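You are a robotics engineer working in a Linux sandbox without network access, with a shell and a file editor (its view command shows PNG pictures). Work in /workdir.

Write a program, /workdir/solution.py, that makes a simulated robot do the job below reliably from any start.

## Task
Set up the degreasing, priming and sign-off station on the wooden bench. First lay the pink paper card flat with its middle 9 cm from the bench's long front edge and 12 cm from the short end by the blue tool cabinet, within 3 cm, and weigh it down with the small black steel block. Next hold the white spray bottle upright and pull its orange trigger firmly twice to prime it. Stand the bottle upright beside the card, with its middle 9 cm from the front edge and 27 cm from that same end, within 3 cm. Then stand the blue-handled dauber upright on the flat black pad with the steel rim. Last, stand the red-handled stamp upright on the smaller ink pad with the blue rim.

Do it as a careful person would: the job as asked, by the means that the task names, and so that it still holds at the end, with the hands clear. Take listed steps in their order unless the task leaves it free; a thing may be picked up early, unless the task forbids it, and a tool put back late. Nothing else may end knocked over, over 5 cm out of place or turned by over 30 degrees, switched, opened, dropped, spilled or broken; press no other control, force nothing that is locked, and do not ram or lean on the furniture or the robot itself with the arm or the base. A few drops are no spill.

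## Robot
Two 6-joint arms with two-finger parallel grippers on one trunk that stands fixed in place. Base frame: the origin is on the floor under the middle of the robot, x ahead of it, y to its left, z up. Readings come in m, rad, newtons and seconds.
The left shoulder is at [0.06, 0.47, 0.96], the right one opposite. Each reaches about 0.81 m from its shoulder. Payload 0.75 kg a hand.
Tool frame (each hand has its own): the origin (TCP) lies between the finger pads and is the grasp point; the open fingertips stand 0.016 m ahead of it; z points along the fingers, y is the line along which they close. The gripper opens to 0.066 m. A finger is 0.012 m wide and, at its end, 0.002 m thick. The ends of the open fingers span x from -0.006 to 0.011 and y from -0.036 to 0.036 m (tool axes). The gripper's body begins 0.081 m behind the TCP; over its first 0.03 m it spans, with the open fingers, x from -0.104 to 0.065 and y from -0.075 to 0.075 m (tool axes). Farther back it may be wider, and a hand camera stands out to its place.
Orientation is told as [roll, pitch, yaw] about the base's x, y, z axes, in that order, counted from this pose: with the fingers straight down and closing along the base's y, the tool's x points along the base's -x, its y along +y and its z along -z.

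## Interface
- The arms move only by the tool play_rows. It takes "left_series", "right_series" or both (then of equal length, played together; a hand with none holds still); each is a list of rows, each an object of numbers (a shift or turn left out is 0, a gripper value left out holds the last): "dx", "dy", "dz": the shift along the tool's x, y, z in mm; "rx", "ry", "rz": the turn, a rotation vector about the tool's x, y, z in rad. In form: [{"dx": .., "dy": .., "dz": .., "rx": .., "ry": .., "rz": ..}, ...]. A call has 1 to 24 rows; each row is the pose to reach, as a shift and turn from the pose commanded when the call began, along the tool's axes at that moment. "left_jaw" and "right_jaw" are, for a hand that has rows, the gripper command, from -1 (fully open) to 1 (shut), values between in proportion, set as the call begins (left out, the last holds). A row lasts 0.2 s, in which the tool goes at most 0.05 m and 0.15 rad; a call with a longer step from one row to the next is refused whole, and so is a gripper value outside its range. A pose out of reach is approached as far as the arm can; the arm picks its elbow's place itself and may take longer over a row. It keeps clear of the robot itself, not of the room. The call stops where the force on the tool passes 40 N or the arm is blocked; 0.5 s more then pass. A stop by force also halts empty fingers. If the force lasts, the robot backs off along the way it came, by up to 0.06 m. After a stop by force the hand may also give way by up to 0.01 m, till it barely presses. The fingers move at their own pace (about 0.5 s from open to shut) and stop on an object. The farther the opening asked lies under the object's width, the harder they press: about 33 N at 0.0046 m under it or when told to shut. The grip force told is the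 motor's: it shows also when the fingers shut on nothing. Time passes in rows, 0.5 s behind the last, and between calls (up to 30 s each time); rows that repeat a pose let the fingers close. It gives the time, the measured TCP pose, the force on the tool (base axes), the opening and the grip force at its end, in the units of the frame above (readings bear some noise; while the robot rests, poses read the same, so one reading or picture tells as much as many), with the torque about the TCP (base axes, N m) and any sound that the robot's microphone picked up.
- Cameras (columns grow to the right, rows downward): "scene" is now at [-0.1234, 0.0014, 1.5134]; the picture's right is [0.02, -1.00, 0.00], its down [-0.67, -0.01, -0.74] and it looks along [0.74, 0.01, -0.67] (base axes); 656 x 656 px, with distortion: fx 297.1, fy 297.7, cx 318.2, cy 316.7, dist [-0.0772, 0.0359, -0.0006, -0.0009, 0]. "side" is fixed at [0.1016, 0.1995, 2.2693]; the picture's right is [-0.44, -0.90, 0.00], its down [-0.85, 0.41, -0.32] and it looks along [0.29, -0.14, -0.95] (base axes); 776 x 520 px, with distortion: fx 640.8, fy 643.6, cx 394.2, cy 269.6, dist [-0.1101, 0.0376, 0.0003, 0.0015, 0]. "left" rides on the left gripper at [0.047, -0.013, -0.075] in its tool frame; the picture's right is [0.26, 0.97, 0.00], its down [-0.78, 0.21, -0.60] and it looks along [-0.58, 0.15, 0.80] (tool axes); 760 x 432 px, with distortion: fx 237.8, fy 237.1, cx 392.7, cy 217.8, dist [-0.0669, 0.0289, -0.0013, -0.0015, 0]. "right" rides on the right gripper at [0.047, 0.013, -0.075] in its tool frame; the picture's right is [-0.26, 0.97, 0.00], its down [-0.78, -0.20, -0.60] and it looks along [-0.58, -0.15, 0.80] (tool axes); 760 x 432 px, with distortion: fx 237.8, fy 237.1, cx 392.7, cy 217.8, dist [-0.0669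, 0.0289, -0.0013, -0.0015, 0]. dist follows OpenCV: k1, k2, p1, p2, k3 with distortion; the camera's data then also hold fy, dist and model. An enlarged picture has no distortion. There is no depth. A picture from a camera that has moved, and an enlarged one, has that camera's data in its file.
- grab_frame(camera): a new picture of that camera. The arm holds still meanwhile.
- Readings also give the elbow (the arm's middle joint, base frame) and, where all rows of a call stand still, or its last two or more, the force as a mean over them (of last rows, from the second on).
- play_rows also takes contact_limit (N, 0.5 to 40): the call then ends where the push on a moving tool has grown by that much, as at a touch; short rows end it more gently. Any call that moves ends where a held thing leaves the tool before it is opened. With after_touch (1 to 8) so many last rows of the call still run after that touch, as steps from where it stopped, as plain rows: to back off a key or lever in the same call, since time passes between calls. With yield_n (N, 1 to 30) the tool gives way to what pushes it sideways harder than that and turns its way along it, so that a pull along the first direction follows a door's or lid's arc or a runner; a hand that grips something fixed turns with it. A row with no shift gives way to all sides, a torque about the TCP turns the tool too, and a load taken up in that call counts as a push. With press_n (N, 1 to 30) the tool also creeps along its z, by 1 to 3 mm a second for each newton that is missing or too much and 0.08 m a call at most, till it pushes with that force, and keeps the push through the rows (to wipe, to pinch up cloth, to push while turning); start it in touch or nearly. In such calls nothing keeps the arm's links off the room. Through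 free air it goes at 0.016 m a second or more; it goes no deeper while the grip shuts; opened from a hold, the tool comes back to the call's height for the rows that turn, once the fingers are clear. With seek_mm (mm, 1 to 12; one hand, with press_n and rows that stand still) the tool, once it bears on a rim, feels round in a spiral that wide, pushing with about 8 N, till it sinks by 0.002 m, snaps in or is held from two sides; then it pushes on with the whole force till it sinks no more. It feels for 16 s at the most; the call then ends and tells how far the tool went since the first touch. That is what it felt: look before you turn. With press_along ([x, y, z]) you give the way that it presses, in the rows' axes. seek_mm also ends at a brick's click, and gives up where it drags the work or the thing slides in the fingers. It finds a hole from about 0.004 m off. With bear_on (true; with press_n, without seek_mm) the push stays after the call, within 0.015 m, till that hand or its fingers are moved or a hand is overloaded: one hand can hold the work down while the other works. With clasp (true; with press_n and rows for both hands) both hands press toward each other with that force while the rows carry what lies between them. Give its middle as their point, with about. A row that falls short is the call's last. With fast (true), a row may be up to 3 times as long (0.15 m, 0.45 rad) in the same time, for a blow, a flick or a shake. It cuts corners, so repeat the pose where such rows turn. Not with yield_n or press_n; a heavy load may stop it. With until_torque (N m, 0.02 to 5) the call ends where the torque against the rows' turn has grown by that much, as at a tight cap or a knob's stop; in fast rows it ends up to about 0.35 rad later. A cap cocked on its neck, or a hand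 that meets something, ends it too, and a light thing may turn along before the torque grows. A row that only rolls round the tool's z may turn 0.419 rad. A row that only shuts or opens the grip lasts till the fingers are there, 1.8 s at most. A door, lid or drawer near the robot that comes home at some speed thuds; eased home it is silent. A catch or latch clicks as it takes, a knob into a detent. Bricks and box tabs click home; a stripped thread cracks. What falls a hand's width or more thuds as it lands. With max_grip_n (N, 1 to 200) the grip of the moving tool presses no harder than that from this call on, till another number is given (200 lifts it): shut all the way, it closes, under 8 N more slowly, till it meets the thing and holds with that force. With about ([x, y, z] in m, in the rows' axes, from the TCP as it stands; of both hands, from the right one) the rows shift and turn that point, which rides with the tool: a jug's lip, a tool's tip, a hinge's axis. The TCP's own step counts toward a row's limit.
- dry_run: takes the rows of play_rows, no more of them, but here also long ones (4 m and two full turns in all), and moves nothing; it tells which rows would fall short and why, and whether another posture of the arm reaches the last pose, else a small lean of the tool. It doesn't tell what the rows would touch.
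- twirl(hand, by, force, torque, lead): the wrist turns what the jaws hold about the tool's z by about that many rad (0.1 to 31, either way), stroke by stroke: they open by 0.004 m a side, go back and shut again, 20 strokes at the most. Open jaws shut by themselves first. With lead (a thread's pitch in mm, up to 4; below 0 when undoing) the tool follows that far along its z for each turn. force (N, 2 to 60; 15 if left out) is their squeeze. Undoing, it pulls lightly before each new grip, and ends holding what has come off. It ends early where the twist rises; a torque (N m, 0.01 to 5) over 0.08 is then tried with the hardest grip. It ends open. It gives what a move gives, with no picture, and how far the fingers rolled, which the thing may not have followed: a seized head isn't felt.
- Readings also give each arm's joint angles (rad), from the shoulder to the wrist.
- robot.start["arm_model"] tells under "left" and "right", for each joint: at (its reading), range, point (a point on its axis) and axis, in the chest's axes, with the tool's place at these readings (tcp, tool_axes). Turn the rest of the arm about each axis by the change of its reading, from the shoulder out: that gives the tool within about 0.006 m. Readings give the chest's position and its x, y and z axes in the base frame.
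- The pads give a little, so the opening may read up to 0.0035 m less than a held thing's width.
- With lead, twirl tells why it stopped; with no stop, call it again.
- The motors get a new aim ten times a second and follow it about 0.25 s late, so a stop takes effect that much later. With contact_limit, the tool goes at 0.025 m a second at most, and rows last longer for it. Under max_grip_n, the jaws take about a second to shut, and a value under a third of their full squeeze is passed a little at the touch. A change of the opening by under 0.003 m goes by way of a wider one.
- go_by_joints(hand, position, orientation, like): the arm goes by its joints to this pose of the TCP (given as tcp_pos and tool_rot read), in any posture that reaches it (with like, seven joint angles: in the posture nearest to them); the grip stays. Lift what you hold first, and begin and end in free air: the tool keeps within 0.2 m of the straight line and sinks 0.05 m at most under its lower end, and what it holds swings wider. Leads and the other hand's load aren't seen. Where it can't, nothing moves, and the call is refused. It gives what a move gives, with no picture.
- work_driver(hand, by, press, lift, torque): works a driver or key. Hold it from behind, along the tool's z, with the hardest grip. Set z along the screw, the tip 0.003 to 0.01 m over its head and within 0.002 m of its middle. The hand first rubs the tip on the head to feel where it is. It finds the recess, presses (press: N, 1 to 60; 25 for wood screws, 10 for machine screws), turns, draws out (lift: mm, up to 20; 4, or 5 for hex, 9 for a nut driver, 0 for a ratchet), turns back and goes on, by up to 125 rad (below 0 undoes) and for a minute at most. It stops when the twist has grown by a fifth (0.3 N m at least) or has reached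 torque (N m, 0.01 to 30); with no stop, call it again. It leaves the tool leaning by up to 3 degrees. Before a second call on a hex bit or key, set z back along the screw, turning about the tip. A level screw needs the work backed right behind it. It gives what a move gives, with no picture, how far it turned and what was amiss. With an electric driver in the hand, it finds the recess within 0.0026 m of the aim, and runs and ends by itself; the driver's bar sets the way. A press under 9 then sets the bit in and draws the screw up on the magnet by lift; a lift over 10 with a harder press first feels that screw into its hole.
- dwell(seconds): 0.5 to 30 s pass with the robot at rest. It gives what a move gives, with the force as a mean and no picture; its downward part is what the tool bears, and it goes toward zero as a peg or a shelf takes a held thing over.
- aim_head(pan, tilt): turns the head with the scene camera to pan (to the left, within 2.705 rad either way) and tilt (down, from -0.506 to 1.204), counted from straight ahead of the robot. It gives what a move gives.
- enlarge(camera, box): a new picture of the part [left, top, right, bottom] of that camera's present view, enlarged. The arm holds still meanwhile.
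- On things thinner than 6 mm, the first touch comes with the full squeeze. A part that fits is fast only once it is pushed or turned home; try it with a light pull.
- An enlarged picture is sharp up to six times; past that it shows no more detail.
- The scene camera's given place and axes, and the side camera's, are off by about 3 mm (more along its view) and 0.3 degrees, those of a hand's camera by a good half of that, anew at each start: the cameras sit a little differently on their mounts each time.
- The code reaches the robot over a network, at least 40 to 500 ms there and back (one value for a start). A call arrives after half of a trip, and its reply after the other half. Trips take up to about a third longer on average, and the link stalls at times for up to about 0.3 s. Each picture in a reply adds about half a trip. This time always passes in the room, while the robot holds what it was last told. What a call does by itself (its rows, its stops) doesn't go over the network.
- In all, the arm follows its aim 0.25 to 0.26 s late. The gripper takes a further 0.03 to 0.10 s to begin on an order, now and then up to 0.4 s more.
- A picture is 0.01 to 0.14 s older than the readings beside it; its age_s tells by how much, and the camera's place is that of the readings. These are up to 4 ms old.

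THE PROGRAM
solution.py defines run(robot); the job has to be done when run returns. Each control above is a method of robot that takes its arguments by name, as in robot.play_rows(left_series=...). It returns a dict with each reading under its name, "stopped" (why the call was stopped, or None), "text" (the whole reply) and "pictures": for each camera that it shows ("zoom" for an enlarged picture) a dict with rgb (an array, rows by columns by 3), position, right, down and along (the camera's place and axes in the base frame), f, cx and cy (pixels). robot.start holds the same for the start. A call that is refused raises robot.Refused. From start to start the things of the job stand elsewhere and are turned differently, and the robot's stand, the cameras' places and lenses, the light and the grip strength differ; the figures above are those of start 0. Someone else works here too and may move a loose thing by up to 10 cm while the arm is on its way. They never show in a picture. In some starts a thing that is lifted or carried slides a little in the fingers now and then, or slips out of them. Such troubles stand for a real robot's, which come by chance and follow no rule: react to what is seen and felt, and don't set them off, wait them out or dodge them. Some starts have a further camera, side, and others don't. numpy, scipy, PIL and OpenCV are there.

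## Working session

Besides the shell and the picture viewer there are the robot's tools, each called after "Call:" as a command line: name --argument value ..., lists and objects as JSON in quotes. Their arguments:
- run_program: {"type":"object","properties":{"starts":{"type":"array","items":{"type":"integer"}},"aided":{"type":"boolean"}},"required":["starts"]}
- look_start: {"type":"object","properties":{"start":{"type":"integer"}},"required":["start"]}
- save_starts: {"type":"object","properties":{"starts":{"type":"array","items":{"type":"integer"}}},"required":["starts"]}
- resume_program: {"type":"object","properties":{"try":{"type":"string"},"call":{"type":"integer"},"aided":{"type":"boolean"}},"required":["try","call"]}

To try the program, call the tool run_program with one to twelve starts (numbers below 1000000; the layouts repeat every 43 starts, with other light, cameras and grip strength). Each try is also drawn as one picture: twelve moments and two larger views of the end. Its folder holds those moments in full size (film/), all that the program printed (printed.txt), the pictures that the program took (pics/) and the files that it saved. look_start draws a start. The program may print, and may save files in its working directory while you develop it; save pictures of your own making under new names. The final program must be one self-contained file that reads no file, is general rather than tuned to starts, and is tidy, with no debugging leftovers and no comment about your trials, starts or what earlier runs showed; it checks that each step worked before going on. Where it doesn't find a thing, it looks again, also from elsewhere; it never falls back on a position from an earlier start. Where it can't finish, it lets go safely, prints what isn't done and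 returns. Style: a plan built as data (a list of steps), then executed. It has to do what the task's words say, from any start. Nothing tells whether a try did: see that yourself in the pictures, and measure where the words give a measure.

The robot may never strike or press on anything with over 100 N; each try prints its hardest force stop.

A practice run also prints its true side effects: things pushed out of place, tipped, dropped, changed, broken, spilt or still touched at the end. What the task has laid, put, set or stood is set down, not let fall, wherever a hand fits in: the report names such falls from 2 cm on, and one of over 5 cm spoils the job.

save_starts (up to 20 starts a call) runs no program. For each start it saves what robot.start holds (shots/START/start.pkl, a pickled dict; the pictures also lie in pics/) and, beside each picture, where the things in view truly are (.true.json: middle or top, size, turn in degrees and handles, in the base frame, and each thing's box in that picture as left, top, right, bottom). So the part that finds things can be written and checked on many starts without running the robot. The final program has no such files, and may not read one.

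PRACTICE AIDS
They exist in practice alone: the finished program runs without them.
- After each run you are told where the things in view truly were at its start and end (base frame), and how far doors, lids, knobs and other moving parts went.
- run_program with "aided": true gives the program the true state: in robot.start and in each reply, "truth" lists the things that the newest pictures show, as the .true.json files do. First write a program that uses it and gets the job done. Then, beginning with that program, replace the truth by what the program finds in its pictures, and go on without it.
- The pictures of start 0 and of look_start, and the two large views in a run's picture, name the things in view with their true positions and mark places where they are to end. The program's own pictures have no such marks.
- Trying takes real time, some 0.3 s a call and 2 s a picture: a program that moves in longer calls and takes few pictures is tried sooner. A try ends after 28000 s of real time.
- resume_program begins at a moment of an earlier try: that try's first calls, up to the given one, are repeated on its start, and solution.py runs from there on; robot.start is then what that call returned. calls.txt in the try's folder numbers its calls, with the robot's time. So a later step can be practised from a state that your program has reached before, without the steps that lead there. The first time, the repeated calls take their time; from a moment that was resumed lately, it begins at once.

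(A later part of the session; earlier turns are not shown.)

Call:
run_program --starts '[202,203,204,205,206,207,208,209,210,211,212,213]'

```text
start 202: the program ran to its end; ended at 255 s after 143 calls; force stops 0; side effects: none; picture: runs/039_start202/film.png
truly, at the start (base frame, m): index card middle [0.385, -0.146, 0.901], turned -180.0 degrees; fitting bench top top [0.68, 0.85, 0.9], turned -90.0 degrees; setting block middle [0.389, -0.336, 0.912], turned 173.0 degrees; spray bottle middle [0.37, -0.028, 1.035], turned 90.0 degrees; spray bottle trigger middle [0.37, -0.064, 1.125], turned to -0.0 degrees (shut 0.0, open 20.0); primer dauber middle [0.372, 0.323, 0.942], turned 106.0 degrees; primer pad middle [0.373, 0.152, 0.909], turned 99.0 degrees; rubber stamp middle [0.594, -0.323, 0.939], turned -176.0 degrees; ink pad middle [0.622, -0.18, 0.907], turned 85.0 degrees; plastic cup middle [0.45, 0.56, 0.95], turned -180.0 degrees; adhesive nozzle middle [0.59, 0.505, 0.93], turned -180.0 degrees; adhesive nozzle middle [0.62, 0.585, 0.93], turned -180.0 degrees; kitchen scale tare button middle [0.414, 0.725, 0.919], slid to -0.0 (shut 0.0, open 0.002); sponge middle [0.65, 0.4, 0.916]; measuring jug middle [0.63, 0.24, 0.972], turned 20.0 degrees; adhesive nozzle middle [0.695, 0.53, 0.93], turned -180.0 degrees
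truly, at the end (base frame, m): index card middle [0.422, -0.227, 0.901], turned 178.0 degrees; fitting bench top top [0.68, 0.85, 0.9], turned -90.0 degrees; setting block middle [0.421, -0.226, 0.915], turned 178.0 degrees; spray bottle middle [0.428, -0.088, 1.035], turned 102.0 degrees; spray bottle trigger middle [0.435, -0.124, 1.125], turned to -0.0 degrees (shut 0.0, open 20.0); primer dauber middle [0.373, 0.151, 0.961], turned 100.0 degrees; primer pad middle [0.373, 0.152, 0.909], turned 99.0 degrees; rubber stamp middle [0.62, -0.175, 0.953], turned -170.0 degrees; ink pad middle [0.622, -0.18, 0.907], turned 85.0 degrees; plastic cup middle [0.45, 0.56, 0.95], turned -180.0 degrees; kitchen scale tare button middle [0.414, 0.725, 0.919], slid to -0.0 (shut 0.0, open 0.002); adhesive nozzle middle [0.59, 0.505, 0.93], turned -180.0 degrees; kitchen scale middle [0.5, 0.78, 0.909], turned -90.0 degrees; adhesive nozzle middle [0.62, 0.585, 0.93], turned -180.0 degrees
truly, parts that move: spray bottle trigger turns from 0 (shut) to 20 (open) degrees: -0 at the start, -0 to 20 on the way, -0 at the end; kitchen scale tare button slides from 0 (shut) to 2 (open) mm: -0 at the start, -0 to -0 on the way, -0 at the end; warming oven door turns from 0 (shut) to 110 (open) degrees: 0 at the start, 0 to 0 on the way, 0 at the end; warming oven heat dial turns from 0 (shut) to 270 (open) degrees: -0 at the start, -0 to -0 on the way, -0 at the end; right fitting bench drawer slides from 0 (shut) to 465 (open) mm: 0 at the start, 0 to 0 on the way, 0 at the end
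All steps are done.

start 203: the program ran to its end; ended at 329 s after 196 calls; force stops 0; side effects: none; picture: runs/039_start203/film.png
truly, at the start (base frame, m): index card middle [0.43, -0.243, 0.901], turned -180.0 degrees; fitting bench top top [0.73, 0.75, 0.9], turned -90.0 degrees; setting block middle [0.419, -0.429, 0.912], turned -149.0 degrees; spray bottle middle [0.404, -0.086, 1.035], turned 90.0 degrees; spray bottle trigger middle [0.404, -0.122, 1.125], turned to -0.0 degrees (shut 0.0, open 20.0); primer dauber middle [0.442, 0.313, 0.942], turned -180.0 degrees; primer pad middle [0.492, 0.078, 0.909], turned -43.0 degrees; rubber stamp middle [0.527, -0.38, 0.939], turned 61.0 degrees; ink pad middle [0.616, -0.198, 0.907], turned 54.0 degrees; plastic cup middle [0.5, 0.46, 0.95], turned -180.0 degrees; kitchen scale tare button middle [0.464, 0.625, 0.919], slid to -0.0 (shut 0.0, open 0.002); adhesive nozzle middle [0.64, 0.405, 0.93], turned -180.0 degrees; kitchen scale middle [0.55, 0.68, 0.909], turned -90.0 degrees; adhesive nozzle middle [0.67, 0.485, 0.93], turned -180.0 degrees; sponge middle [0.7, 0.3, 0.916]; adhesive nozzle middle [0.745, 0.43, 0.93], turned -180.0 degrees
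truly, at the end (base frame, m): index card middle [0.471, -0.326, 0.901], turned -180.0 degrees; fitting bench top top [0.73, 0.75, 0.9], turned -90.0 degrees; setting block middle [0.479, -0.328, 0.915], turned -119.0 degrees; spray bottle middle [0.47, -0.187, 1.035], turned 81.0 degrees; spray bottle trigger middle [0.465, -0.223, 1.125], turned to -0.0 degrees (shut 0.0, open 20.0); primer dauber middle [0.49, 0.078, 0.961], turned 128.0 degrees; primer pad middle [0.492, 0.078, 0.909], turned -43.0 degrees; rubber stamp middle [0.618, -0.2, 0.953], turned 57.0 degrees; ink pad middle [0.616, -0.197, 0.907], turned 54.0 degrees; kitchen scale tare button middle [0.464, 0.625, 0.919], slid to -0.0 (shut 0.0, open 0.002); plastic cup middle [0.5, 0.46, 0.95], turned -180.0 degrees; kitchen scale middle [0.55, 0.68, 0.909], turned -90.0 degrees
truly, parts that move: spray bottle trigger turns from 0 (shut) to 20 (open) degrees: -0 at the start, -0 to 20 on the way, -0 at the end; kitchen scale tare button slides from 0 (shut) to 2 (open) mm: -0 at the start, -0 to -0 on the way, -0 at the end; warming oven door turns from 0 (shut) to 110 (open) degrees: 0 at the start, 0 to 0 on the way, 0 at the end; warming oven heat dial turns from 0 (shut) to 270 (open) degrees: -0 at the start, -0 to -0 on the way, -0 at the end; right fitting bench drawer slides from 0 (shut) to 465 (open) mm: 0 at the start, 0 to 0 on the way, 0 at the end
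All steps are done.

start 204: the program ran to its end; ended at 298 s after 166 calls; force stops 0; side effects: none; picture: runs/039_start204/film.png
truly, at the start (base frame, m): index card middle [0.442, -0.096, 0.901], turned -180.0 degrees; fitting bench top top [0.73, 0.85, 0.9], turned -90.0 degrees; setting block middle [0.433, -0.326, 0.912], turned -17.0 degrees; spray bottle middle [0.448, 0.052, 1.035], turned 90.0 degrees; spray bottle trigger middle [0.448, 0.016, 1.125], turned to -0.0 degrees (shut 0.0, open 20.0); primer dauber middle [0.406, 0.371, 0.942], turned -20.0 degrees; primer pad middle [0.438, 0.254, 0.909], turned 7.0 degrees; rubber stamp middle [0.48, -0.209, 0.939], turned 170.0 degrees; ink pad middle [0.637, -0.169, 0.907], turned -8.0 degrees; warming oven door middle [0.711, -0.134, 1.215], turned to 0.0 degrees (shut 0.0, open 110.0); warming oven heat dial middle [0.694, -0.24, 0.972], turned to -0.0 degrees (shut 0.0, open 270.0)
truly, at the end (base frame, m): index card middle [0.471, -0.23, 0.901], turned -180.0 degrees; fitting bench top top [0.73, 0.85, 0.9], turned -90.0 degrees; setting block middle [0.472, -0.228, 0.915], turned 1.0 degrees; spray bottle middle [0.466, -0.071, 1.035], turned 81.0 degrees; spray bottle trigger middle [0.461, -0.107, 1.125], turned to -0.0 degrees (shut 0.0, open 20.0); primer dauber middle [0.438, 0.253, 0.961], turned -2.0 degrees; primer pad middle [0.438, 0.254, 0.909], turned 7.0 degrees; rubber stamp middle [0.639, -0.167, 0.953], turned -178.0 degrees; ink pad middle [0.637, -0.169, 0.907], turned -8.0 degrees; plastic cup middle [0.5, 0.56, 0.95], turned -180.0 degrees; kitchen scale tare button middle [0.464, 0.725, 0.919], slid to -0.0 (shut 0.0, open 0.002); kitchen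 scale middle [0.55, 0.78, 0.909], turned -90.0 degrees; adhesive nozzle middle [0.64, 0.505, 0.93], turned -180.0 degrees
truly, parts that move: spray bottle trigger turns from 0 (shut) to 20 (open) degrees: -0 at the start, -0 to 20 on the way, -0 at the end; warming oven door turns from 0 (shut) to 110 (open) degrees: 0 at the start, 0 to 0 on the way, 0 at the end; warming oven heat dial turns from 0 (shut) to 270 (open) degrees: -0 at the start, -0 to -0 on the way, -0 at the end; kitchen scale tare button slides from 0 (shut) to 2 (open) mm: -0 at the start, -0 to -0 on the way, -0 at the end; right fitting bench drawer slides from 0 (shut) to 465 (open) mm: 0 at the start, 0 to 0 on the way, 0 at the end
Planning anew: the card is not where it was.
Planning anew: the card is not where it was.
All steps are done.

start 205: the program ran to its end; ended at 243 s after 144 calls; force stops 0; side effects: none; picture: runs/039_start205/film.png
truly, at the start (base frame, m): index card middle [0.388, -0.142, 0.901], turned 180.0 degrees; fitting bench top top [0.68, 0.85, 0.9], turned -90.0 degrees; setting block middle [0.397, -0.333, 0.912], turned 149.0 degrees; spray bottle middle [0.43, -0.028, 1.035], turned 90.0 degrees; spray bottle trigger middle [0.43, -0.064, 1.125], turned to -0.0 degrees (shut 0.0, open 20.0); primer dauber middle [0.489, 0.389, 0.942], turned -93.0 degrees; primer pad middle [0.449, 0.218, 0.909], turned -47.0 degrees; rubber stamp middle [0.545, -0.288, 0.939], turned 106.0 degrees; ink pad middle [0.54, -0.094, 0.907], turned -147.0 degrees; warming oven door middle [0.661, -0.134, 1.215], turned to 0.0 degrees (shut 0.0, open 110.0); measuring jug middle [0.63, 0.24, 0.972], turned 20.0 degrees; warming oven heat dial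 middle [0.644, -0.24, 0.972], turned to -0.0 degrees (shut 0.0, open 270.0)
truly, at the end (base frame, m): index card middle [0.421, -0.23, 0.901], turned -180.0 degrees; fitting bench top top [0.68, 0.85, 0.9], turned -90.0 degrees; setting block middle [0.425, -0.229, 0.915], turned 151.0 degrees; spray bottle middle [0.422, -0.077, 1.035], turned 94.0 degrees; spray bottle trigger middle [0.425, -0.114, 1.125], turned to -0.0 degrees (shut 0.0, open 20.0); primer dauber middle [0.449, 0.218, 0.961], turned -57.0 degrees; primer pad middle [0.449, 0.218, 0.909], turned -47.0 degrees; rubber stamp middle [0.54, -0.09, 0.953], turned 147.0 degrees; ink pad middle [0.54, -0.093, 0.907], turned -147.0 degrees; plastic cup middle [0.45, 0.56, 0.95], turned 180.0 degrees; kitchen scale tare button middle [0.414, 0.725, 0.919], slid to -0.0 (shut 0.0, open 0.002); adhesive nozzle middle [0.59, 0.505, 0.93], turned 180.0 degrees; kitchen scale middle [0.5, 0.78, 0.909], turned -90.0 degrees; adhesive nozzle middle [0.62, 0.585, 0.93], turned 180.0 degrees
truly, parts that move: spray bottle trigger turns from 0 (shut) to 20 (open) degrees: -0 at the start, -0 to 20 on the way, -0 at the end; warming oven door turns from 0 (shut) to 110 (open) degrees: 0 at the start, 0 to 0 on the way, 0 at the end; warming oven heat dial turns from 0 (shut) to 270 (open) degrees: -0 at the start, -0 to -0 on the way, -0 at the end; kitchen scale tare button slides from 0 (shut) to 2 (open) mm: -0 at the start, -0 to -0 on the way, -0 at the end; right fitting bench drawer slides from 0 (shut) to 465 (open) mm: 0 at the start, 0 to 0 on the way, 0 at the end
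Planning anew: the ink pad is not where it was.
All steps are done.

start 206: the program ran to its end; ended at 232 s after 147 calls; force stops 0; side effects: none; picture: runs/039_start206/film.png
truly, at the start (base frame, m): index card middle [0.429, -0.249, 0.901], turned 180.0 degrees; fitting bench top top [0.73, 0.85, 0.9], turned -90.0 degrees; setting block middle [0.404, -0.326, 0.912], turned -87.0 degrees; spray bottle middle [0.411, -0.034, 1.035], turned 90.0 degrees; spray bottle trigger middle [0.411, -0.07, 1.125], turned to -0.0 degrees (shut 0.0, open 20.0); primer dauber middle [0.478, 0.397, 0.942], turned -159.0 degrees; primer pad middle [0.436, 0.135, 0.909], turned -123.0 degrees; rubber stamp middle [0.592, -0.32, 0.939], turned 140.0 degrees; ink pad middle [0.666, -0.196, 0.907], turned 36.0 degrees; warming oven door middle [0.711, -0.134, 1.215], turned to 0.0 degrees (shut 0.0, open 110.0); warming oven heat dial middle [0.694, -0.24, 0.972], turned to -0.0 degrees (shut 0.0, open 270.0)
truly, at the end (base frame, m): index card middle [0.471, -0.231, 0.901], turned -180.0 degrees; fitting bench top top [0.73, 0.85, 0.9], turned -90.0 degrees; setting block middle [0.474, -0.228, 0.915], turned -91.0 degrees; spray bottle middle [0.479, -0.094, 1.035], turned 104.0 degrees; spray bottle trigger middle [0.488, -0.13, 1.125], turned to -0.0 degrees (shut 0.0, open 20.0); primer dauber middle [0.437, 0.135, 0.961], turned -143.0 degrees; primer pad middle [0.436, 0.135, 0.909], turned -123.0 degrees; rubber stamp middle [0.663, -0.19, 0.953], turned 134.0 degrees; ink pad middle [0.667, -0.196, 0.907], turned 36.0 degrees; plastic cup middle [0.5, 0.56, 0.95], turned 180.0 degrees; kitchen scale tare button middle [0.464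, 0.725, 0.919], slid to -0.0 (shut 0.0, open 0.002); kitchen scale middle [0.55, 0.78, 0.909], turned -90.0 degrees; adhesive nozzle middle [0.64, 0.505, 0.93], turned 180.0 degrees
truly, parts that move: spray bottle trigger turns from 0 (shut) to 20 (open) degrees: -0 at the start, -0 to 20 on the way, -0 at the end; warming oven door turns from 0 (shut) to 110 (open) degrees: 0 at the start, 0 to 0 on the way, 0 at the end; warming oven heat dial turns from 0 (shut) to 270 (open) degrees: -0 at the start, -0 to -0 on the way, -0 at the end; kitchen scale tare button slides from 0 (shut) to 2 (open) mm: -0 at the start, -0 to -0 on the way, -0 at the end; right fitting bench drawer slides from 0 (shut) to 465 (open) mm: 0 at the start, 0 to 0 on the way, 0 at the end
All steps are done.

start 207: the program ran to its end; ended at 304 s after 166 calls; force stops 0; side effects: none; picture: runs/039_start207/film.png
truly, at the start (base frame, m): index card middle [0.448, -0.117, 0.901], turned 180.0 degrees; fitting bench top top [0.73, 0.85, 0.9], turned -90.0 degrees; setting block middle [0.43, -0.32, 0.912], turned 180.0 degrees; spray bottle middle [0.467, -0.01, 1.035], turned 90.0 degrees; spray bottle trigger middle [0.467, -0.046, 1.125], turned to -0.0 degrees (shut 0.0, open 20.0); primer dauber middle [0.44, 0.46, 0.942], turned -46.0 degrees; primer pad middle [0.495, 0.146, 0.909], turned 32.0 degrees; rubber stamp middle [0.496, -0.237, 0.939], turned 29.0 degrees; ink pad middle [0.594, -0.182, 0.907], turned 111.0 degrees; plastic cup middle [0.5, 0.56, 0.95], turned 180.0 degrees; kitchen scale tare button middle [0.464, 0.725, 0.919], slid to -0.0 (shut 0.0, open 0.002); adhesive nozzle middle [0.64, 0.505, 0.93], turned 180.0 degrees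; warming oven door middle [0.711, -0.134, 1.215], turned to 0.0 degrees (shut 0.0, open 110.0); warming oven heat dial middle [0.694, -0.24, 0.972], turned to -0.0 degrees (shut 0.0, open 270.0)
truly, at the end (base frame, m): index card middle [0.47, -0.231, 0.901], turned 179.0 degrees; fitting bench top top [0.73, 0.85, 0.9], turned -90.0 degrees; setting block middle [0.472, -0.23, 0.915], turned -180.0 degrees; spray bottle middle [0.468, -0.078, 1.035], turned 86.0 degrees; spray bottle trigger middle [0.466, -0.115, 1.125], turned to -0.0 degrees (shut 0.0, open 20.0); primer dauber middle [0.493, 0.144, 0.961], turned -137.0 degrees; primer pad middle [0.495, 0.146, 0.909], turned 32.0 degrees; rubber stamp middle [0.597, -0.184, 0.953], turned 38.0 degrees; ink pad middle [0.595, -0.182, 0.907], turned 111.0 degrees; plastic cup middle [0.5, 0.56, 0.95], turned 180.0 degrees; kitchen scale tare button middle [0.464, 0.725, 0.919], slid to -0.0 (shut 0.0, open 0.002); adhesive nozzle middle [0.64, 0.505, 0.93], turned 180.0 degrees; kitchen scale middle [0.55, 0.78, 0.909], turned -90.0 degrees
truly, parts that move: spray bottle trigger turns from 0 (shut) to 20 (open) degrees: -0 at the start, -0 to 20 on the way, -0 at the end; kitchen scale tare button slides from 0 (shut) to 2 (open) mm: -0 at the start, -0 to -0 on the way, -0 at the end; warming oven door turns from 0 (shut) to 110 (open) degrees: 0 at the start, 0 to 0 on the way, 0 at the end; warming oven heat dial turns from 0 (shut) to 270 (open) degrees: -0 at the start, -0 to -0 on the way, -0 at the end; right fitting bench drawer slides from 0 (shut) to 465 (open) mm: 0 at the start, 0 to 0 on the way, 0 at the end
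All steps are done.

start 208: the program ran to its end; ended at 251 s after 143 calls; force stops 0; side effects: none; picture: runs/039_start208/film.png
truly, at the start (base frame, m): index card middle [0.393, -0.171, 0.901], turned -180.0 degrees; fitting bench top top [0.68, 0.85, 0.9], turned -90.0 degrees; setting block middle [0.431, -0.331, 0.912], turned -75.0 degrees; spray bottle middle [0.389, 0.088, 1.035], turned 90.0 degrees; spray bottle trigger middle [0.389, 0.052, 1.125], turned to -0.0 degrees (shut 0.0, open 20.0); primer dauber middle [0.519, 0.36, 0.942], turned 88.0 degrees; primer pad middle [0.389, 0.287, 0.909], turned -18.0 degrees; rubber stamp middle [0.496, -0.196, 0.939], turned -82.0 degrees; ink pad middle [0.596, -0.228, 0.907], turned -62.0 degrees; warming oven door middle [0.661, -0.134, 1.215], turned to 0.0 degrees (shut 0.0, open 110.0); measuring jug middle [0.63, 0.24, 0.972], turned 20.0 degrees; warming oven heat dial middle [0.644, -0.24, 0.972], turned to -0.0 degrees (shut 0.0, open 270.0)
truly, at the end (base frame, m): index card middle [0.413, -0.226, 0.901], turned -179.0 degrees; fitting bench top top [0.68, 0.85, 0.9], turned -90.0 degrees; setting block middle [0.414, -0.227, 0.915], turned -28.0 degrees; spray bottle middle [0.415, -0.067, 1.035], turned 90.0 degrees; spray bottle trigger middle [0.415, -0.104, 1.125], turned to -0.0 degrees (shut 0.0, open 20.0); primer dauber middle [0.388, 0.285, 0.961], turned 142.0 degrees; primer pad middle [0.389, 0.287, 0.909], turned -18.0 degrees; rubber stamp middle [0.601, -0.227, 0.953], turned -93.0 degrees; ink pad middle [0.597, -0.228, 0.907], turned -62.0 degrees; plastic cup middle [0.45, 0.56, 0.95], turned -180.0 degrees; kitchen scale tare button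 middle [0.414, 0.725, 0.919], slid to -0.0 (shut 0.0, open 0.002); adhesive nozzle middle [0.59, 0.505, 0.93], turned -180.0 degrees; kitchen scale middle [0.5, 0.78, 0.909], turned -90.0 degrees; adhesive nozzle middle [0.62, 0.585, 0.93], turned -180.0 degrees
truly, parts that move: spray bottle trigger turns from 0 (shut) to 20 (open) degrees: -0 at the start, -0 to 20 on the way, -0 at the end; warming oven door turns from 0 (shut) to 110 (open) degrees: 0 at the start, 0 to 0 on the way, 0 at the end; warming oven heat dial turns from 0 (shut) to 270 (open) degrees: -0 at the start, -0 to -0 on the way, -0 at the end; kitchen scale tare button slides from 0 (shut) to 2 (open) mm: -0 at the start, -0 to -0 on the way, -0 at the end; right fitting bench drawer slides from 0 (shut) to 465 (open) mm: 0 at the start, 0 to 0 on the way, 0 at the end
All steps are done.

start 209: the program ran to its end; ended at 275 s after 167 calls; force stops 0; side effects: none; picture: runs/039_start209/film.png
truly, at the start (base frame, m): index card middle [0.481, -0.26, 0.901], turned 180.0 degrees; fitting bench top top [0.78, 0.8, 0.9], turned -90.0 degrees; setting block middle [0.503, -0.382, 0.912], turned -6.0 degrees; spray bottle middle [0.517, -0.016, 1.035], turned 90.0 degrees; spray bottle trigger middle [0.517, -0.052, 1.125], turned to -0.0 degrees (shut 0.0, open 20.0); primer dauber middle [0.458, 0.294, 0.942], turned 67.0 degrees; primer pad middle [0.551, 0.132, 0.909], turned 144.0 degrees; rubber stamp middle [0.627, -0.352, 0.939], turned 163.0 degrees; ink pad middle [0.712, -0.195, 0.907], turned 56.0 degrees; plastic cup middle [0.55, 0.51, 0.95], turned 180.0 degrees; kitchen scale tare button middle [0.514, 0.675, 0.919], slid to -0.0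 (shut 0.0, open 0.002)
truly, at the end (base frame, m): index card middle [0.522, -0.279, 0.901], turned -180.0 degrees; fitting bench top top [0.78, 0.8, 0.9], turned -90.0 degrees; setting block middle [0.526, -0.279, 0.915], turned 2.0 degrees; spray bottle middle [0.522, -0.126, 1.035], turned 81.0 degrees; spray bottle trigger middle [0.516, -0.162, 1.125], turned to -0.0 degrees (shut 0.0, open 20.0); primer dauber middle [0.55, 0.129, 0.961], turned -16.0 degrees; primer pad middle [0.551, 0.132, 0.909], turned 144.0 degrees; rubber stamp middle [0.716, -0.197, 0.953], turned 170.0 degrees; ink pad middle [0.713, -0.195, 0.907], turned 55.0 degrees; plastic cup middle [0.55, 0.51, 0.95], turned 180.0 degrees; kitchen scale tare button middle [0.514, 0.675, 0.919], slid to -0.0 (shut 0.0, open 0.002); kitchen scale middle [0.6, 0.73, 0.909], turned -90.0 degrees
truly, parts that move: spray bottle trigger turns from 0 (shut) to 20 (open) degrees: -0 at the start, -0 to 20 on the way, -0 at the end; kitchen scale tare button slides from 0 (shut) to 2 (open) mm: -0 at the start, -0 to -0 on the way, -0 at the end; warming oven heat dial turns from 0 (shut) to 270 (open) degrees: -0 at the start, -0 to -0 on the way, -0 at the end; warming oven door turns from 0 (shut) to 110 (open) degrees: 0 at the start, 0 to 0 on the way, 0 at the end; right fitting bench drawer slides from 0 (shut) to 465 (open) mm: 0 at the start, 0 to 0 on the way, 0 at the end
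All steps are done.

start 210: the program ran to its end; ended at 330 s after 217 calls; force stops 0; side effects: none; picture: runs/039_start210/film.png
truly, at the start (base frame, m): index card middle [0.509, -0.088, 0.901], turned 180.0 degrees; fitting bench top top [0.78, 0.85, 0.9], turned -90.0 degrees; setting block middle [0.48, -0.32, 0.912], turned 180.0 degrees; spray bottle middle [0.505, 0.026, 1.035], turned 90.0 degrees; spray bottle trigger middle [0.505, -0.01, 1.125], turned to -0.0 degrees (shut 0.0, open 20.0); primer dauber middle [0.487, 0.31, 0.942], turned -64.0 degrees; primer pad middle [0.513, 0.168, 0.909], turned 114.0 degrees; rubber stamp middle [0.566, -0.299, 0.939], turned -94.0 degrees; ink pad middle [0.542, -0.2, 0.907], turned 17.0 degrees
truly, at the end (base frame, m): index card middle [0.513, -0.225, 0.901], turned 178.0 degrees; fitting bench top top [0.78, 0.85, 0.9], turned -90.0 degrees; setting block middle [0.504, -0.236, 0.915], turned 118.0 degrees; spray bottle middle [0.523, -0.065, 1.035], turned 94.0 degrees; spray bottle trigger middle [0.525, -0.101, 1.125], turned to -0.0 degrees (shut 0.0, open 20.0); primer dauber middle [0.51, 0.168, 0.961], turned -66.0 degrees; primer pad middle [0.513, 0.168, 0.909], turned 114.0 degrees; rubber stamp middle [0.543, -0.155, 0.954], turned -37.0 degrees; ink pad middle [0.544, -0.158, 0.908], turned -4.0 degrees; plastic cup middle [0.55, 0.56, 0.95], turned 180.0 degrees; kitchen scale tare button middle [0.514, 0.725, 0.919], slid to -0.0 (shut 0.0, open 0.002)
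truly, parts that move: spray bottle trigger turns from 0 (shut) to 20 (open) degrees: -0 at the start, -0 to 20 on the way, -0 at the end; kitchen scale tare button slides from 0 (shut) to 2 (open) mm: -0 at the start, -0 to -0 on the way, -0 at the end; warming oven heat dial turns from 0 (shut) to 270 (open) degrees: -0 at the start, -0 to -0 on the way, -0 at the end; warming oven door turns from 0 (shut) to 110 (open) degrees: 0 at the start, 0 to 0 on the way, 0 at the end; right fitting bench drawer slides from 0 (shut) to 465 (open) mm: 0 at the start, 0 to 0 on the way, 0 at the end
All steps are done.

start 211: the program ran to its end; ended at 299 s after 176 calls; force stops 0; side effects: none; picture: runs/039_start211/film.png
truly, at the start (base frame, m): index card middle [0.444, -0.295, 0.901], turned 180.0 degrees; fitting bench top top [0.73, 0.8, 0.9], turned -90.0 degrees; setting block middle [0.455, -0.385, 0.912], turned -6.0 degrees; spray bottle middle [0.434, -0.033, 1.035], turned 90.0 degrees; spray bottle trigger middle [0.434, -0.069, 1.125], turned to -0.0 degrees (shut 0.0, open 20.0); primer dauber middle [0.505, 0.193, 0.942], turned 103.0 degrees; primer pad middle [0.419, 0.192, 0.909], turned -97.0 degrees; rubber stamp middle [0.534, -0.314, 0.939], turned 99.0 degrees; ink pad middle [0.657, -0.298, 0.907], turned 15.0 degrees; plastic cup middle [0.5, 0.51, 0.95], turned 180.0 degrees; kitchen scale tare button middle [0.464, 0.675, 0.919], slid to -0.0 (shut 0.0, open 0.002); adhesive nozzle middle [0.64, 0.455, 0.93], turned 180.0 degrees; adhesive nozzle middle [0.67, 0.535, 0.93], turned 180.0 degrees; kitchen scale middle [0.55, 0.73, 0.909], turned -90.0 degrees; warming oven heat dial middle [0.694, -0.29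, 0.972], turned to -0.0 degrees (shut 0.0, open 270.0); sponge middle [0.7, 0.35, 0.916]
truly, at the end (base frame, m): index card middle [0.473, -0.281, 0.901], turned -180.0 degrees; fitting bench top top [0.73, 0.8, 0.9], turned -90.0 degrees; setting block middle [0.475, -0.28, 0.915], turned 0.0 degrees; spray bottle middle [0.464, -0.122, 1.035], turned 84.0 degrees; spray bottle trigger middle [0.46, -0.159, 1.125], turned to -0.0 degrees (shut 0.0, open 20.0); primer dauber middle [0.418, 0.19, 0.961], turned 81.0 degrees; primer pad middle [0.419, 0.192, 0.909], turned -97.0 degrees; rubber stamp middle [0.651, -0.3, 0.953], turned 93.0 degrees; ink pad middle [0.658, -0.298, 0.907], turned 15.0 degrees; plastic cup middle [0.5, 0.51, 0.95], turned 180.0 degrees; kitchen scale tare button middle [0.464, 0.675, 0.919], slid to -0.0 (shut 0.0, open 0.002); kitchen scale middle [0.55, 0.73, 0.909], turned -90.0 degrees; adhesive nozzle middle [0.64, 0.455, 0.93], turned 180.0 degrees
truly, parts that move: spray bottle trigger turns from 0 (shut) to 20 (open) degrees: -0 at the start, -0 to 20 on the way, -0 at the end; kitchen scale tare button slides from 0 (shut) to 2 (open) mm: -0 at the start, -0 to -0 on the way, -0 at the end; warming oven heat dial turns from 0 (shut) to 270 (open) degrees: -0 at the start, -0 to -0 on the way, -0 at the end; warming oven door turns from 0 (shut) to 110 (open) degrees: 0 at the start, 0 to 0 on the way, 0 at the end; right fitting bench drawer slides from 0 (shut) to 465 (open) mm: 0 at the start, 0 to 0 on the way, 0 at the end
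All steps are done.

start 212: the program ran to its end; ended at 250 s after 148 calls; force stops 0; side effects: none; picture: runs/039_start212/film.png
truly, at the start (base frame, m): index card middle [0.385, -0.12, 0.901], turned 180.0 degrees; fitting bench top top [0.68, 0.9, 0.9], turned -90.0 degrees; setting block middle [0.406, -0.287, 0.912], turned -175.0 degrees; spray bottle middle [0.377, 0.051, 1.035], turned 90.0 degrees; spray bottle trigger middle [0.377, 0.015, 1.125], turned to -0.0 degrees (shut 0.0, open 20.0); primer dauber middle [0.441, 0.424, 0.942], turned 50.0 degrees; primer pad middle [0.43, 0.232, 0.909], turned 178.0 degrees; rubber stamp middle [0.457, -0.225, 0.939], turned 171.0 degrees; ink pad middle [0.607, -0.096, 0.907], turned -161.0 degrees; warming oven door middle [0.661, -0.084, 1.215], turned to 0.0 degrees (shut 0.0, open 110.0); warming oven heat dial middle [0.644, -0.19, 0.972], turned to -0.0 degrees (shut 0.0, open 270.0); measuring jug middle [0.63, 0.29, 0.972], turned 20.0 degrees
truly, at the end (base frame, m): index card middle [0.419, -0.164, 0.901], turned 180.0 degrees; fitting bench top top [0.68, 0.9, 0.9], turned -90.0 degrees; setting block middle [0.414, -0.164, 0.915], turned 150.0 degrees; spray bottle middle [0.426, -0.038, 1.035], turned 102.0 degrees; spray bottle trigger middle [0.434, -0.074, 1.125], turned to -0.0 degrees (shut 0.0, open 20.0); primer dauber middle [0.429, 0.229, 0.961], turned -2.0 degrees; primer pad middle [0.43, 0.232, 0.909], turned 178.0 degrees; rubber stamp middle [0.61, -0.096, 0.953], turned -164.0 degrees; ink pad middle [0.607, -0.096, 0.907], turned -161.0 degrees; plastic cup middle [0.45, 0.61, 0.95], turned 180.0 degrees; kitchen scale tare button middle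 [0.414, 0.775, 0.919], slid to -0.0 (shut 0.0, open 0.002); adhesive nozzle middle [0.59, 0.555, 0.93], turned 180.0 degrees; adhesive nozzle middle [0.62, 0.635, 0.93], turned 180.0 degrees; kitchen scale middle [0.5, 0.83, 0.909], turned -90.0 degrees
truly, parts that move: spray bottle trigger turns from 0 (shut) to 20 (open) degrees: -0 at the start, -0 to 20 on the way, -0 at the end; warming oven door turns from 0 (shut) to 110 (open) degrees: 0 at the start, 0 to 0 on the way, 0 at the end; warming oven heat dial turns from 0 (shut) to 270 (open) degrees: -0 at the start, -0 to -0 on the way, -0 at the end; kitchen scale tare button slides from 0 (shut) to 2 (open) mm: -0 at the start, -0 to -0 on the way, -0 at the end; right fitting bench drawer slides from 0 (shut) to 465 (open) mm: 0 at the start, 0 to 0 on the way, 0 at the end
Planning anew: the block is not where it was.
All steps are done.

start 213: the program ran to its end; ended at 290 s after 190 calls; force stops 0; side effects: none; picture: runs/039_start213/film.png
truly, at the start (base frame, m): index card middle [0.4, -0.13, 0.901], turned -180.0 degrees; fitting bench top top [0.68, 0.85, 0.9], turned -90.0 degrees; setting block middle [0.38, -0.32, 0.912], turned -180.0 degrees; spray bottle middle [0.431, -0.031, 1.035], turned 90.0 degrees; spray bottle trigger middle [0.431, -0.067, 1.125], turned to -0.0 degrees (shut 0.0, open 20.0); primer dauber middle [0.386, 0.412, 0.942], turned -12.0 degrees; primer pad middle [0.423, 0.217, 0.909], turned 17.0 degrees; rubber stamp middle [0.518, -0.256, 0.939], turned 115.0 degrees; ink pad middle [0.421, -0.221, 0.907], turned -168.0 degrees; warming oven door middle [0.661, -0.134, 1.215], turned to 0.0 degrees (shut 0.0, open 110.0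); warming oven heat dial middle [0.644, -0.24, 0.972], turned to -0.0 degrees (shut 0.0, open 270.0); measuring jug middle [0.63, 0.24, 0.972], turned 20.0 degrees
truly, at the end (base frame, m): index card middle [0.419, -0.25, 0.901], turned 179.0 degrees; fitting bench top top [0.68, 0.85, 0.9], turned -90.0 degrees; setting block middle [0.409, -0.262, 0.915], turned 180.0 degrees; spray bottle middle [0.419, -0.073, 1.035], turned 95.0 degrees; spray bottle trigger middle [0.422, -0.109, 1.125], turned to -0.0 degrees (shut 0.0, open 20.0); primer dauber middle [0.422, 0.218, 0.961], turned 8.0 degrees; primer pad middle [0.423, 0.217, 0.909], turned 17.0 degrees; rubber stamp middle [0.428, -0.177, 0.953], turned 172.0 degrees; ink pad middle [0.427, -0.178, 0.907], turned -179.0 degrees; plastic cup middle [0.45, 0.56, 0.95], turned -180.0 degrees; kitchen scale tare button middle [0.414, 0.725, 0.919], slid to -0.0 (shut 0.0, open 0.002); adhesive nozzle middle [0.59, 0.505, 0.93], turned -180.0 degrees; kitchen scale middle [0.5, 0.78, 0.909], turned -90.0 degrees; adhesive nozzle middle [0.62, 0.585, 0.93], turned -180.0 degrees
truly, parts that move: spray bottle trigger turns from 0 (shut) to 20 (open) degrees: -0 at the start, -0 to 20 on the way, -0 at the end; warming oven door turns from 0 (shut) to 110 (open) degrees: 0 at the start, 0 to 0 on the way, 0 at the end; warming oven heat dial turns from 0 (shut) to 270 (open) degrees: -0 at the start, -0 to -0 on the way, -0 at the end; kitchen scale tare button slides from 0 (shut) to 2 (open) mm: -0 at the start, -0 to -0 on the way, -0 at the end; right fitting bench drawer slides from 0 (shut) to 465 (open) mm: 0 at the start, 0 to 0 on the way, 0 at the end
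All steps are done.
```

```bash
cd /workdir; md5sum solution.py; wc -l solution.py; ls; ls -t | head
```

```text
3fa1185de3ff049c602b5f528b0b6603  solution.py
1971 solution.py
dev
dev_bak1
dev_bak2
dev_bak3
dev_bak4
dev_bak5
dev_bak6
dev_bak7
dev_bak8
dev_bak9
m.png
m_scene.png
m_side.png
pics
runs
shots
solution.py
start0
tab.py
tab2.py
runs
solution.py
dev_bak9
dev
m.png
dev_bak8
dev_bak7
dev_bak6
dev_bak5
dev_bak4
```

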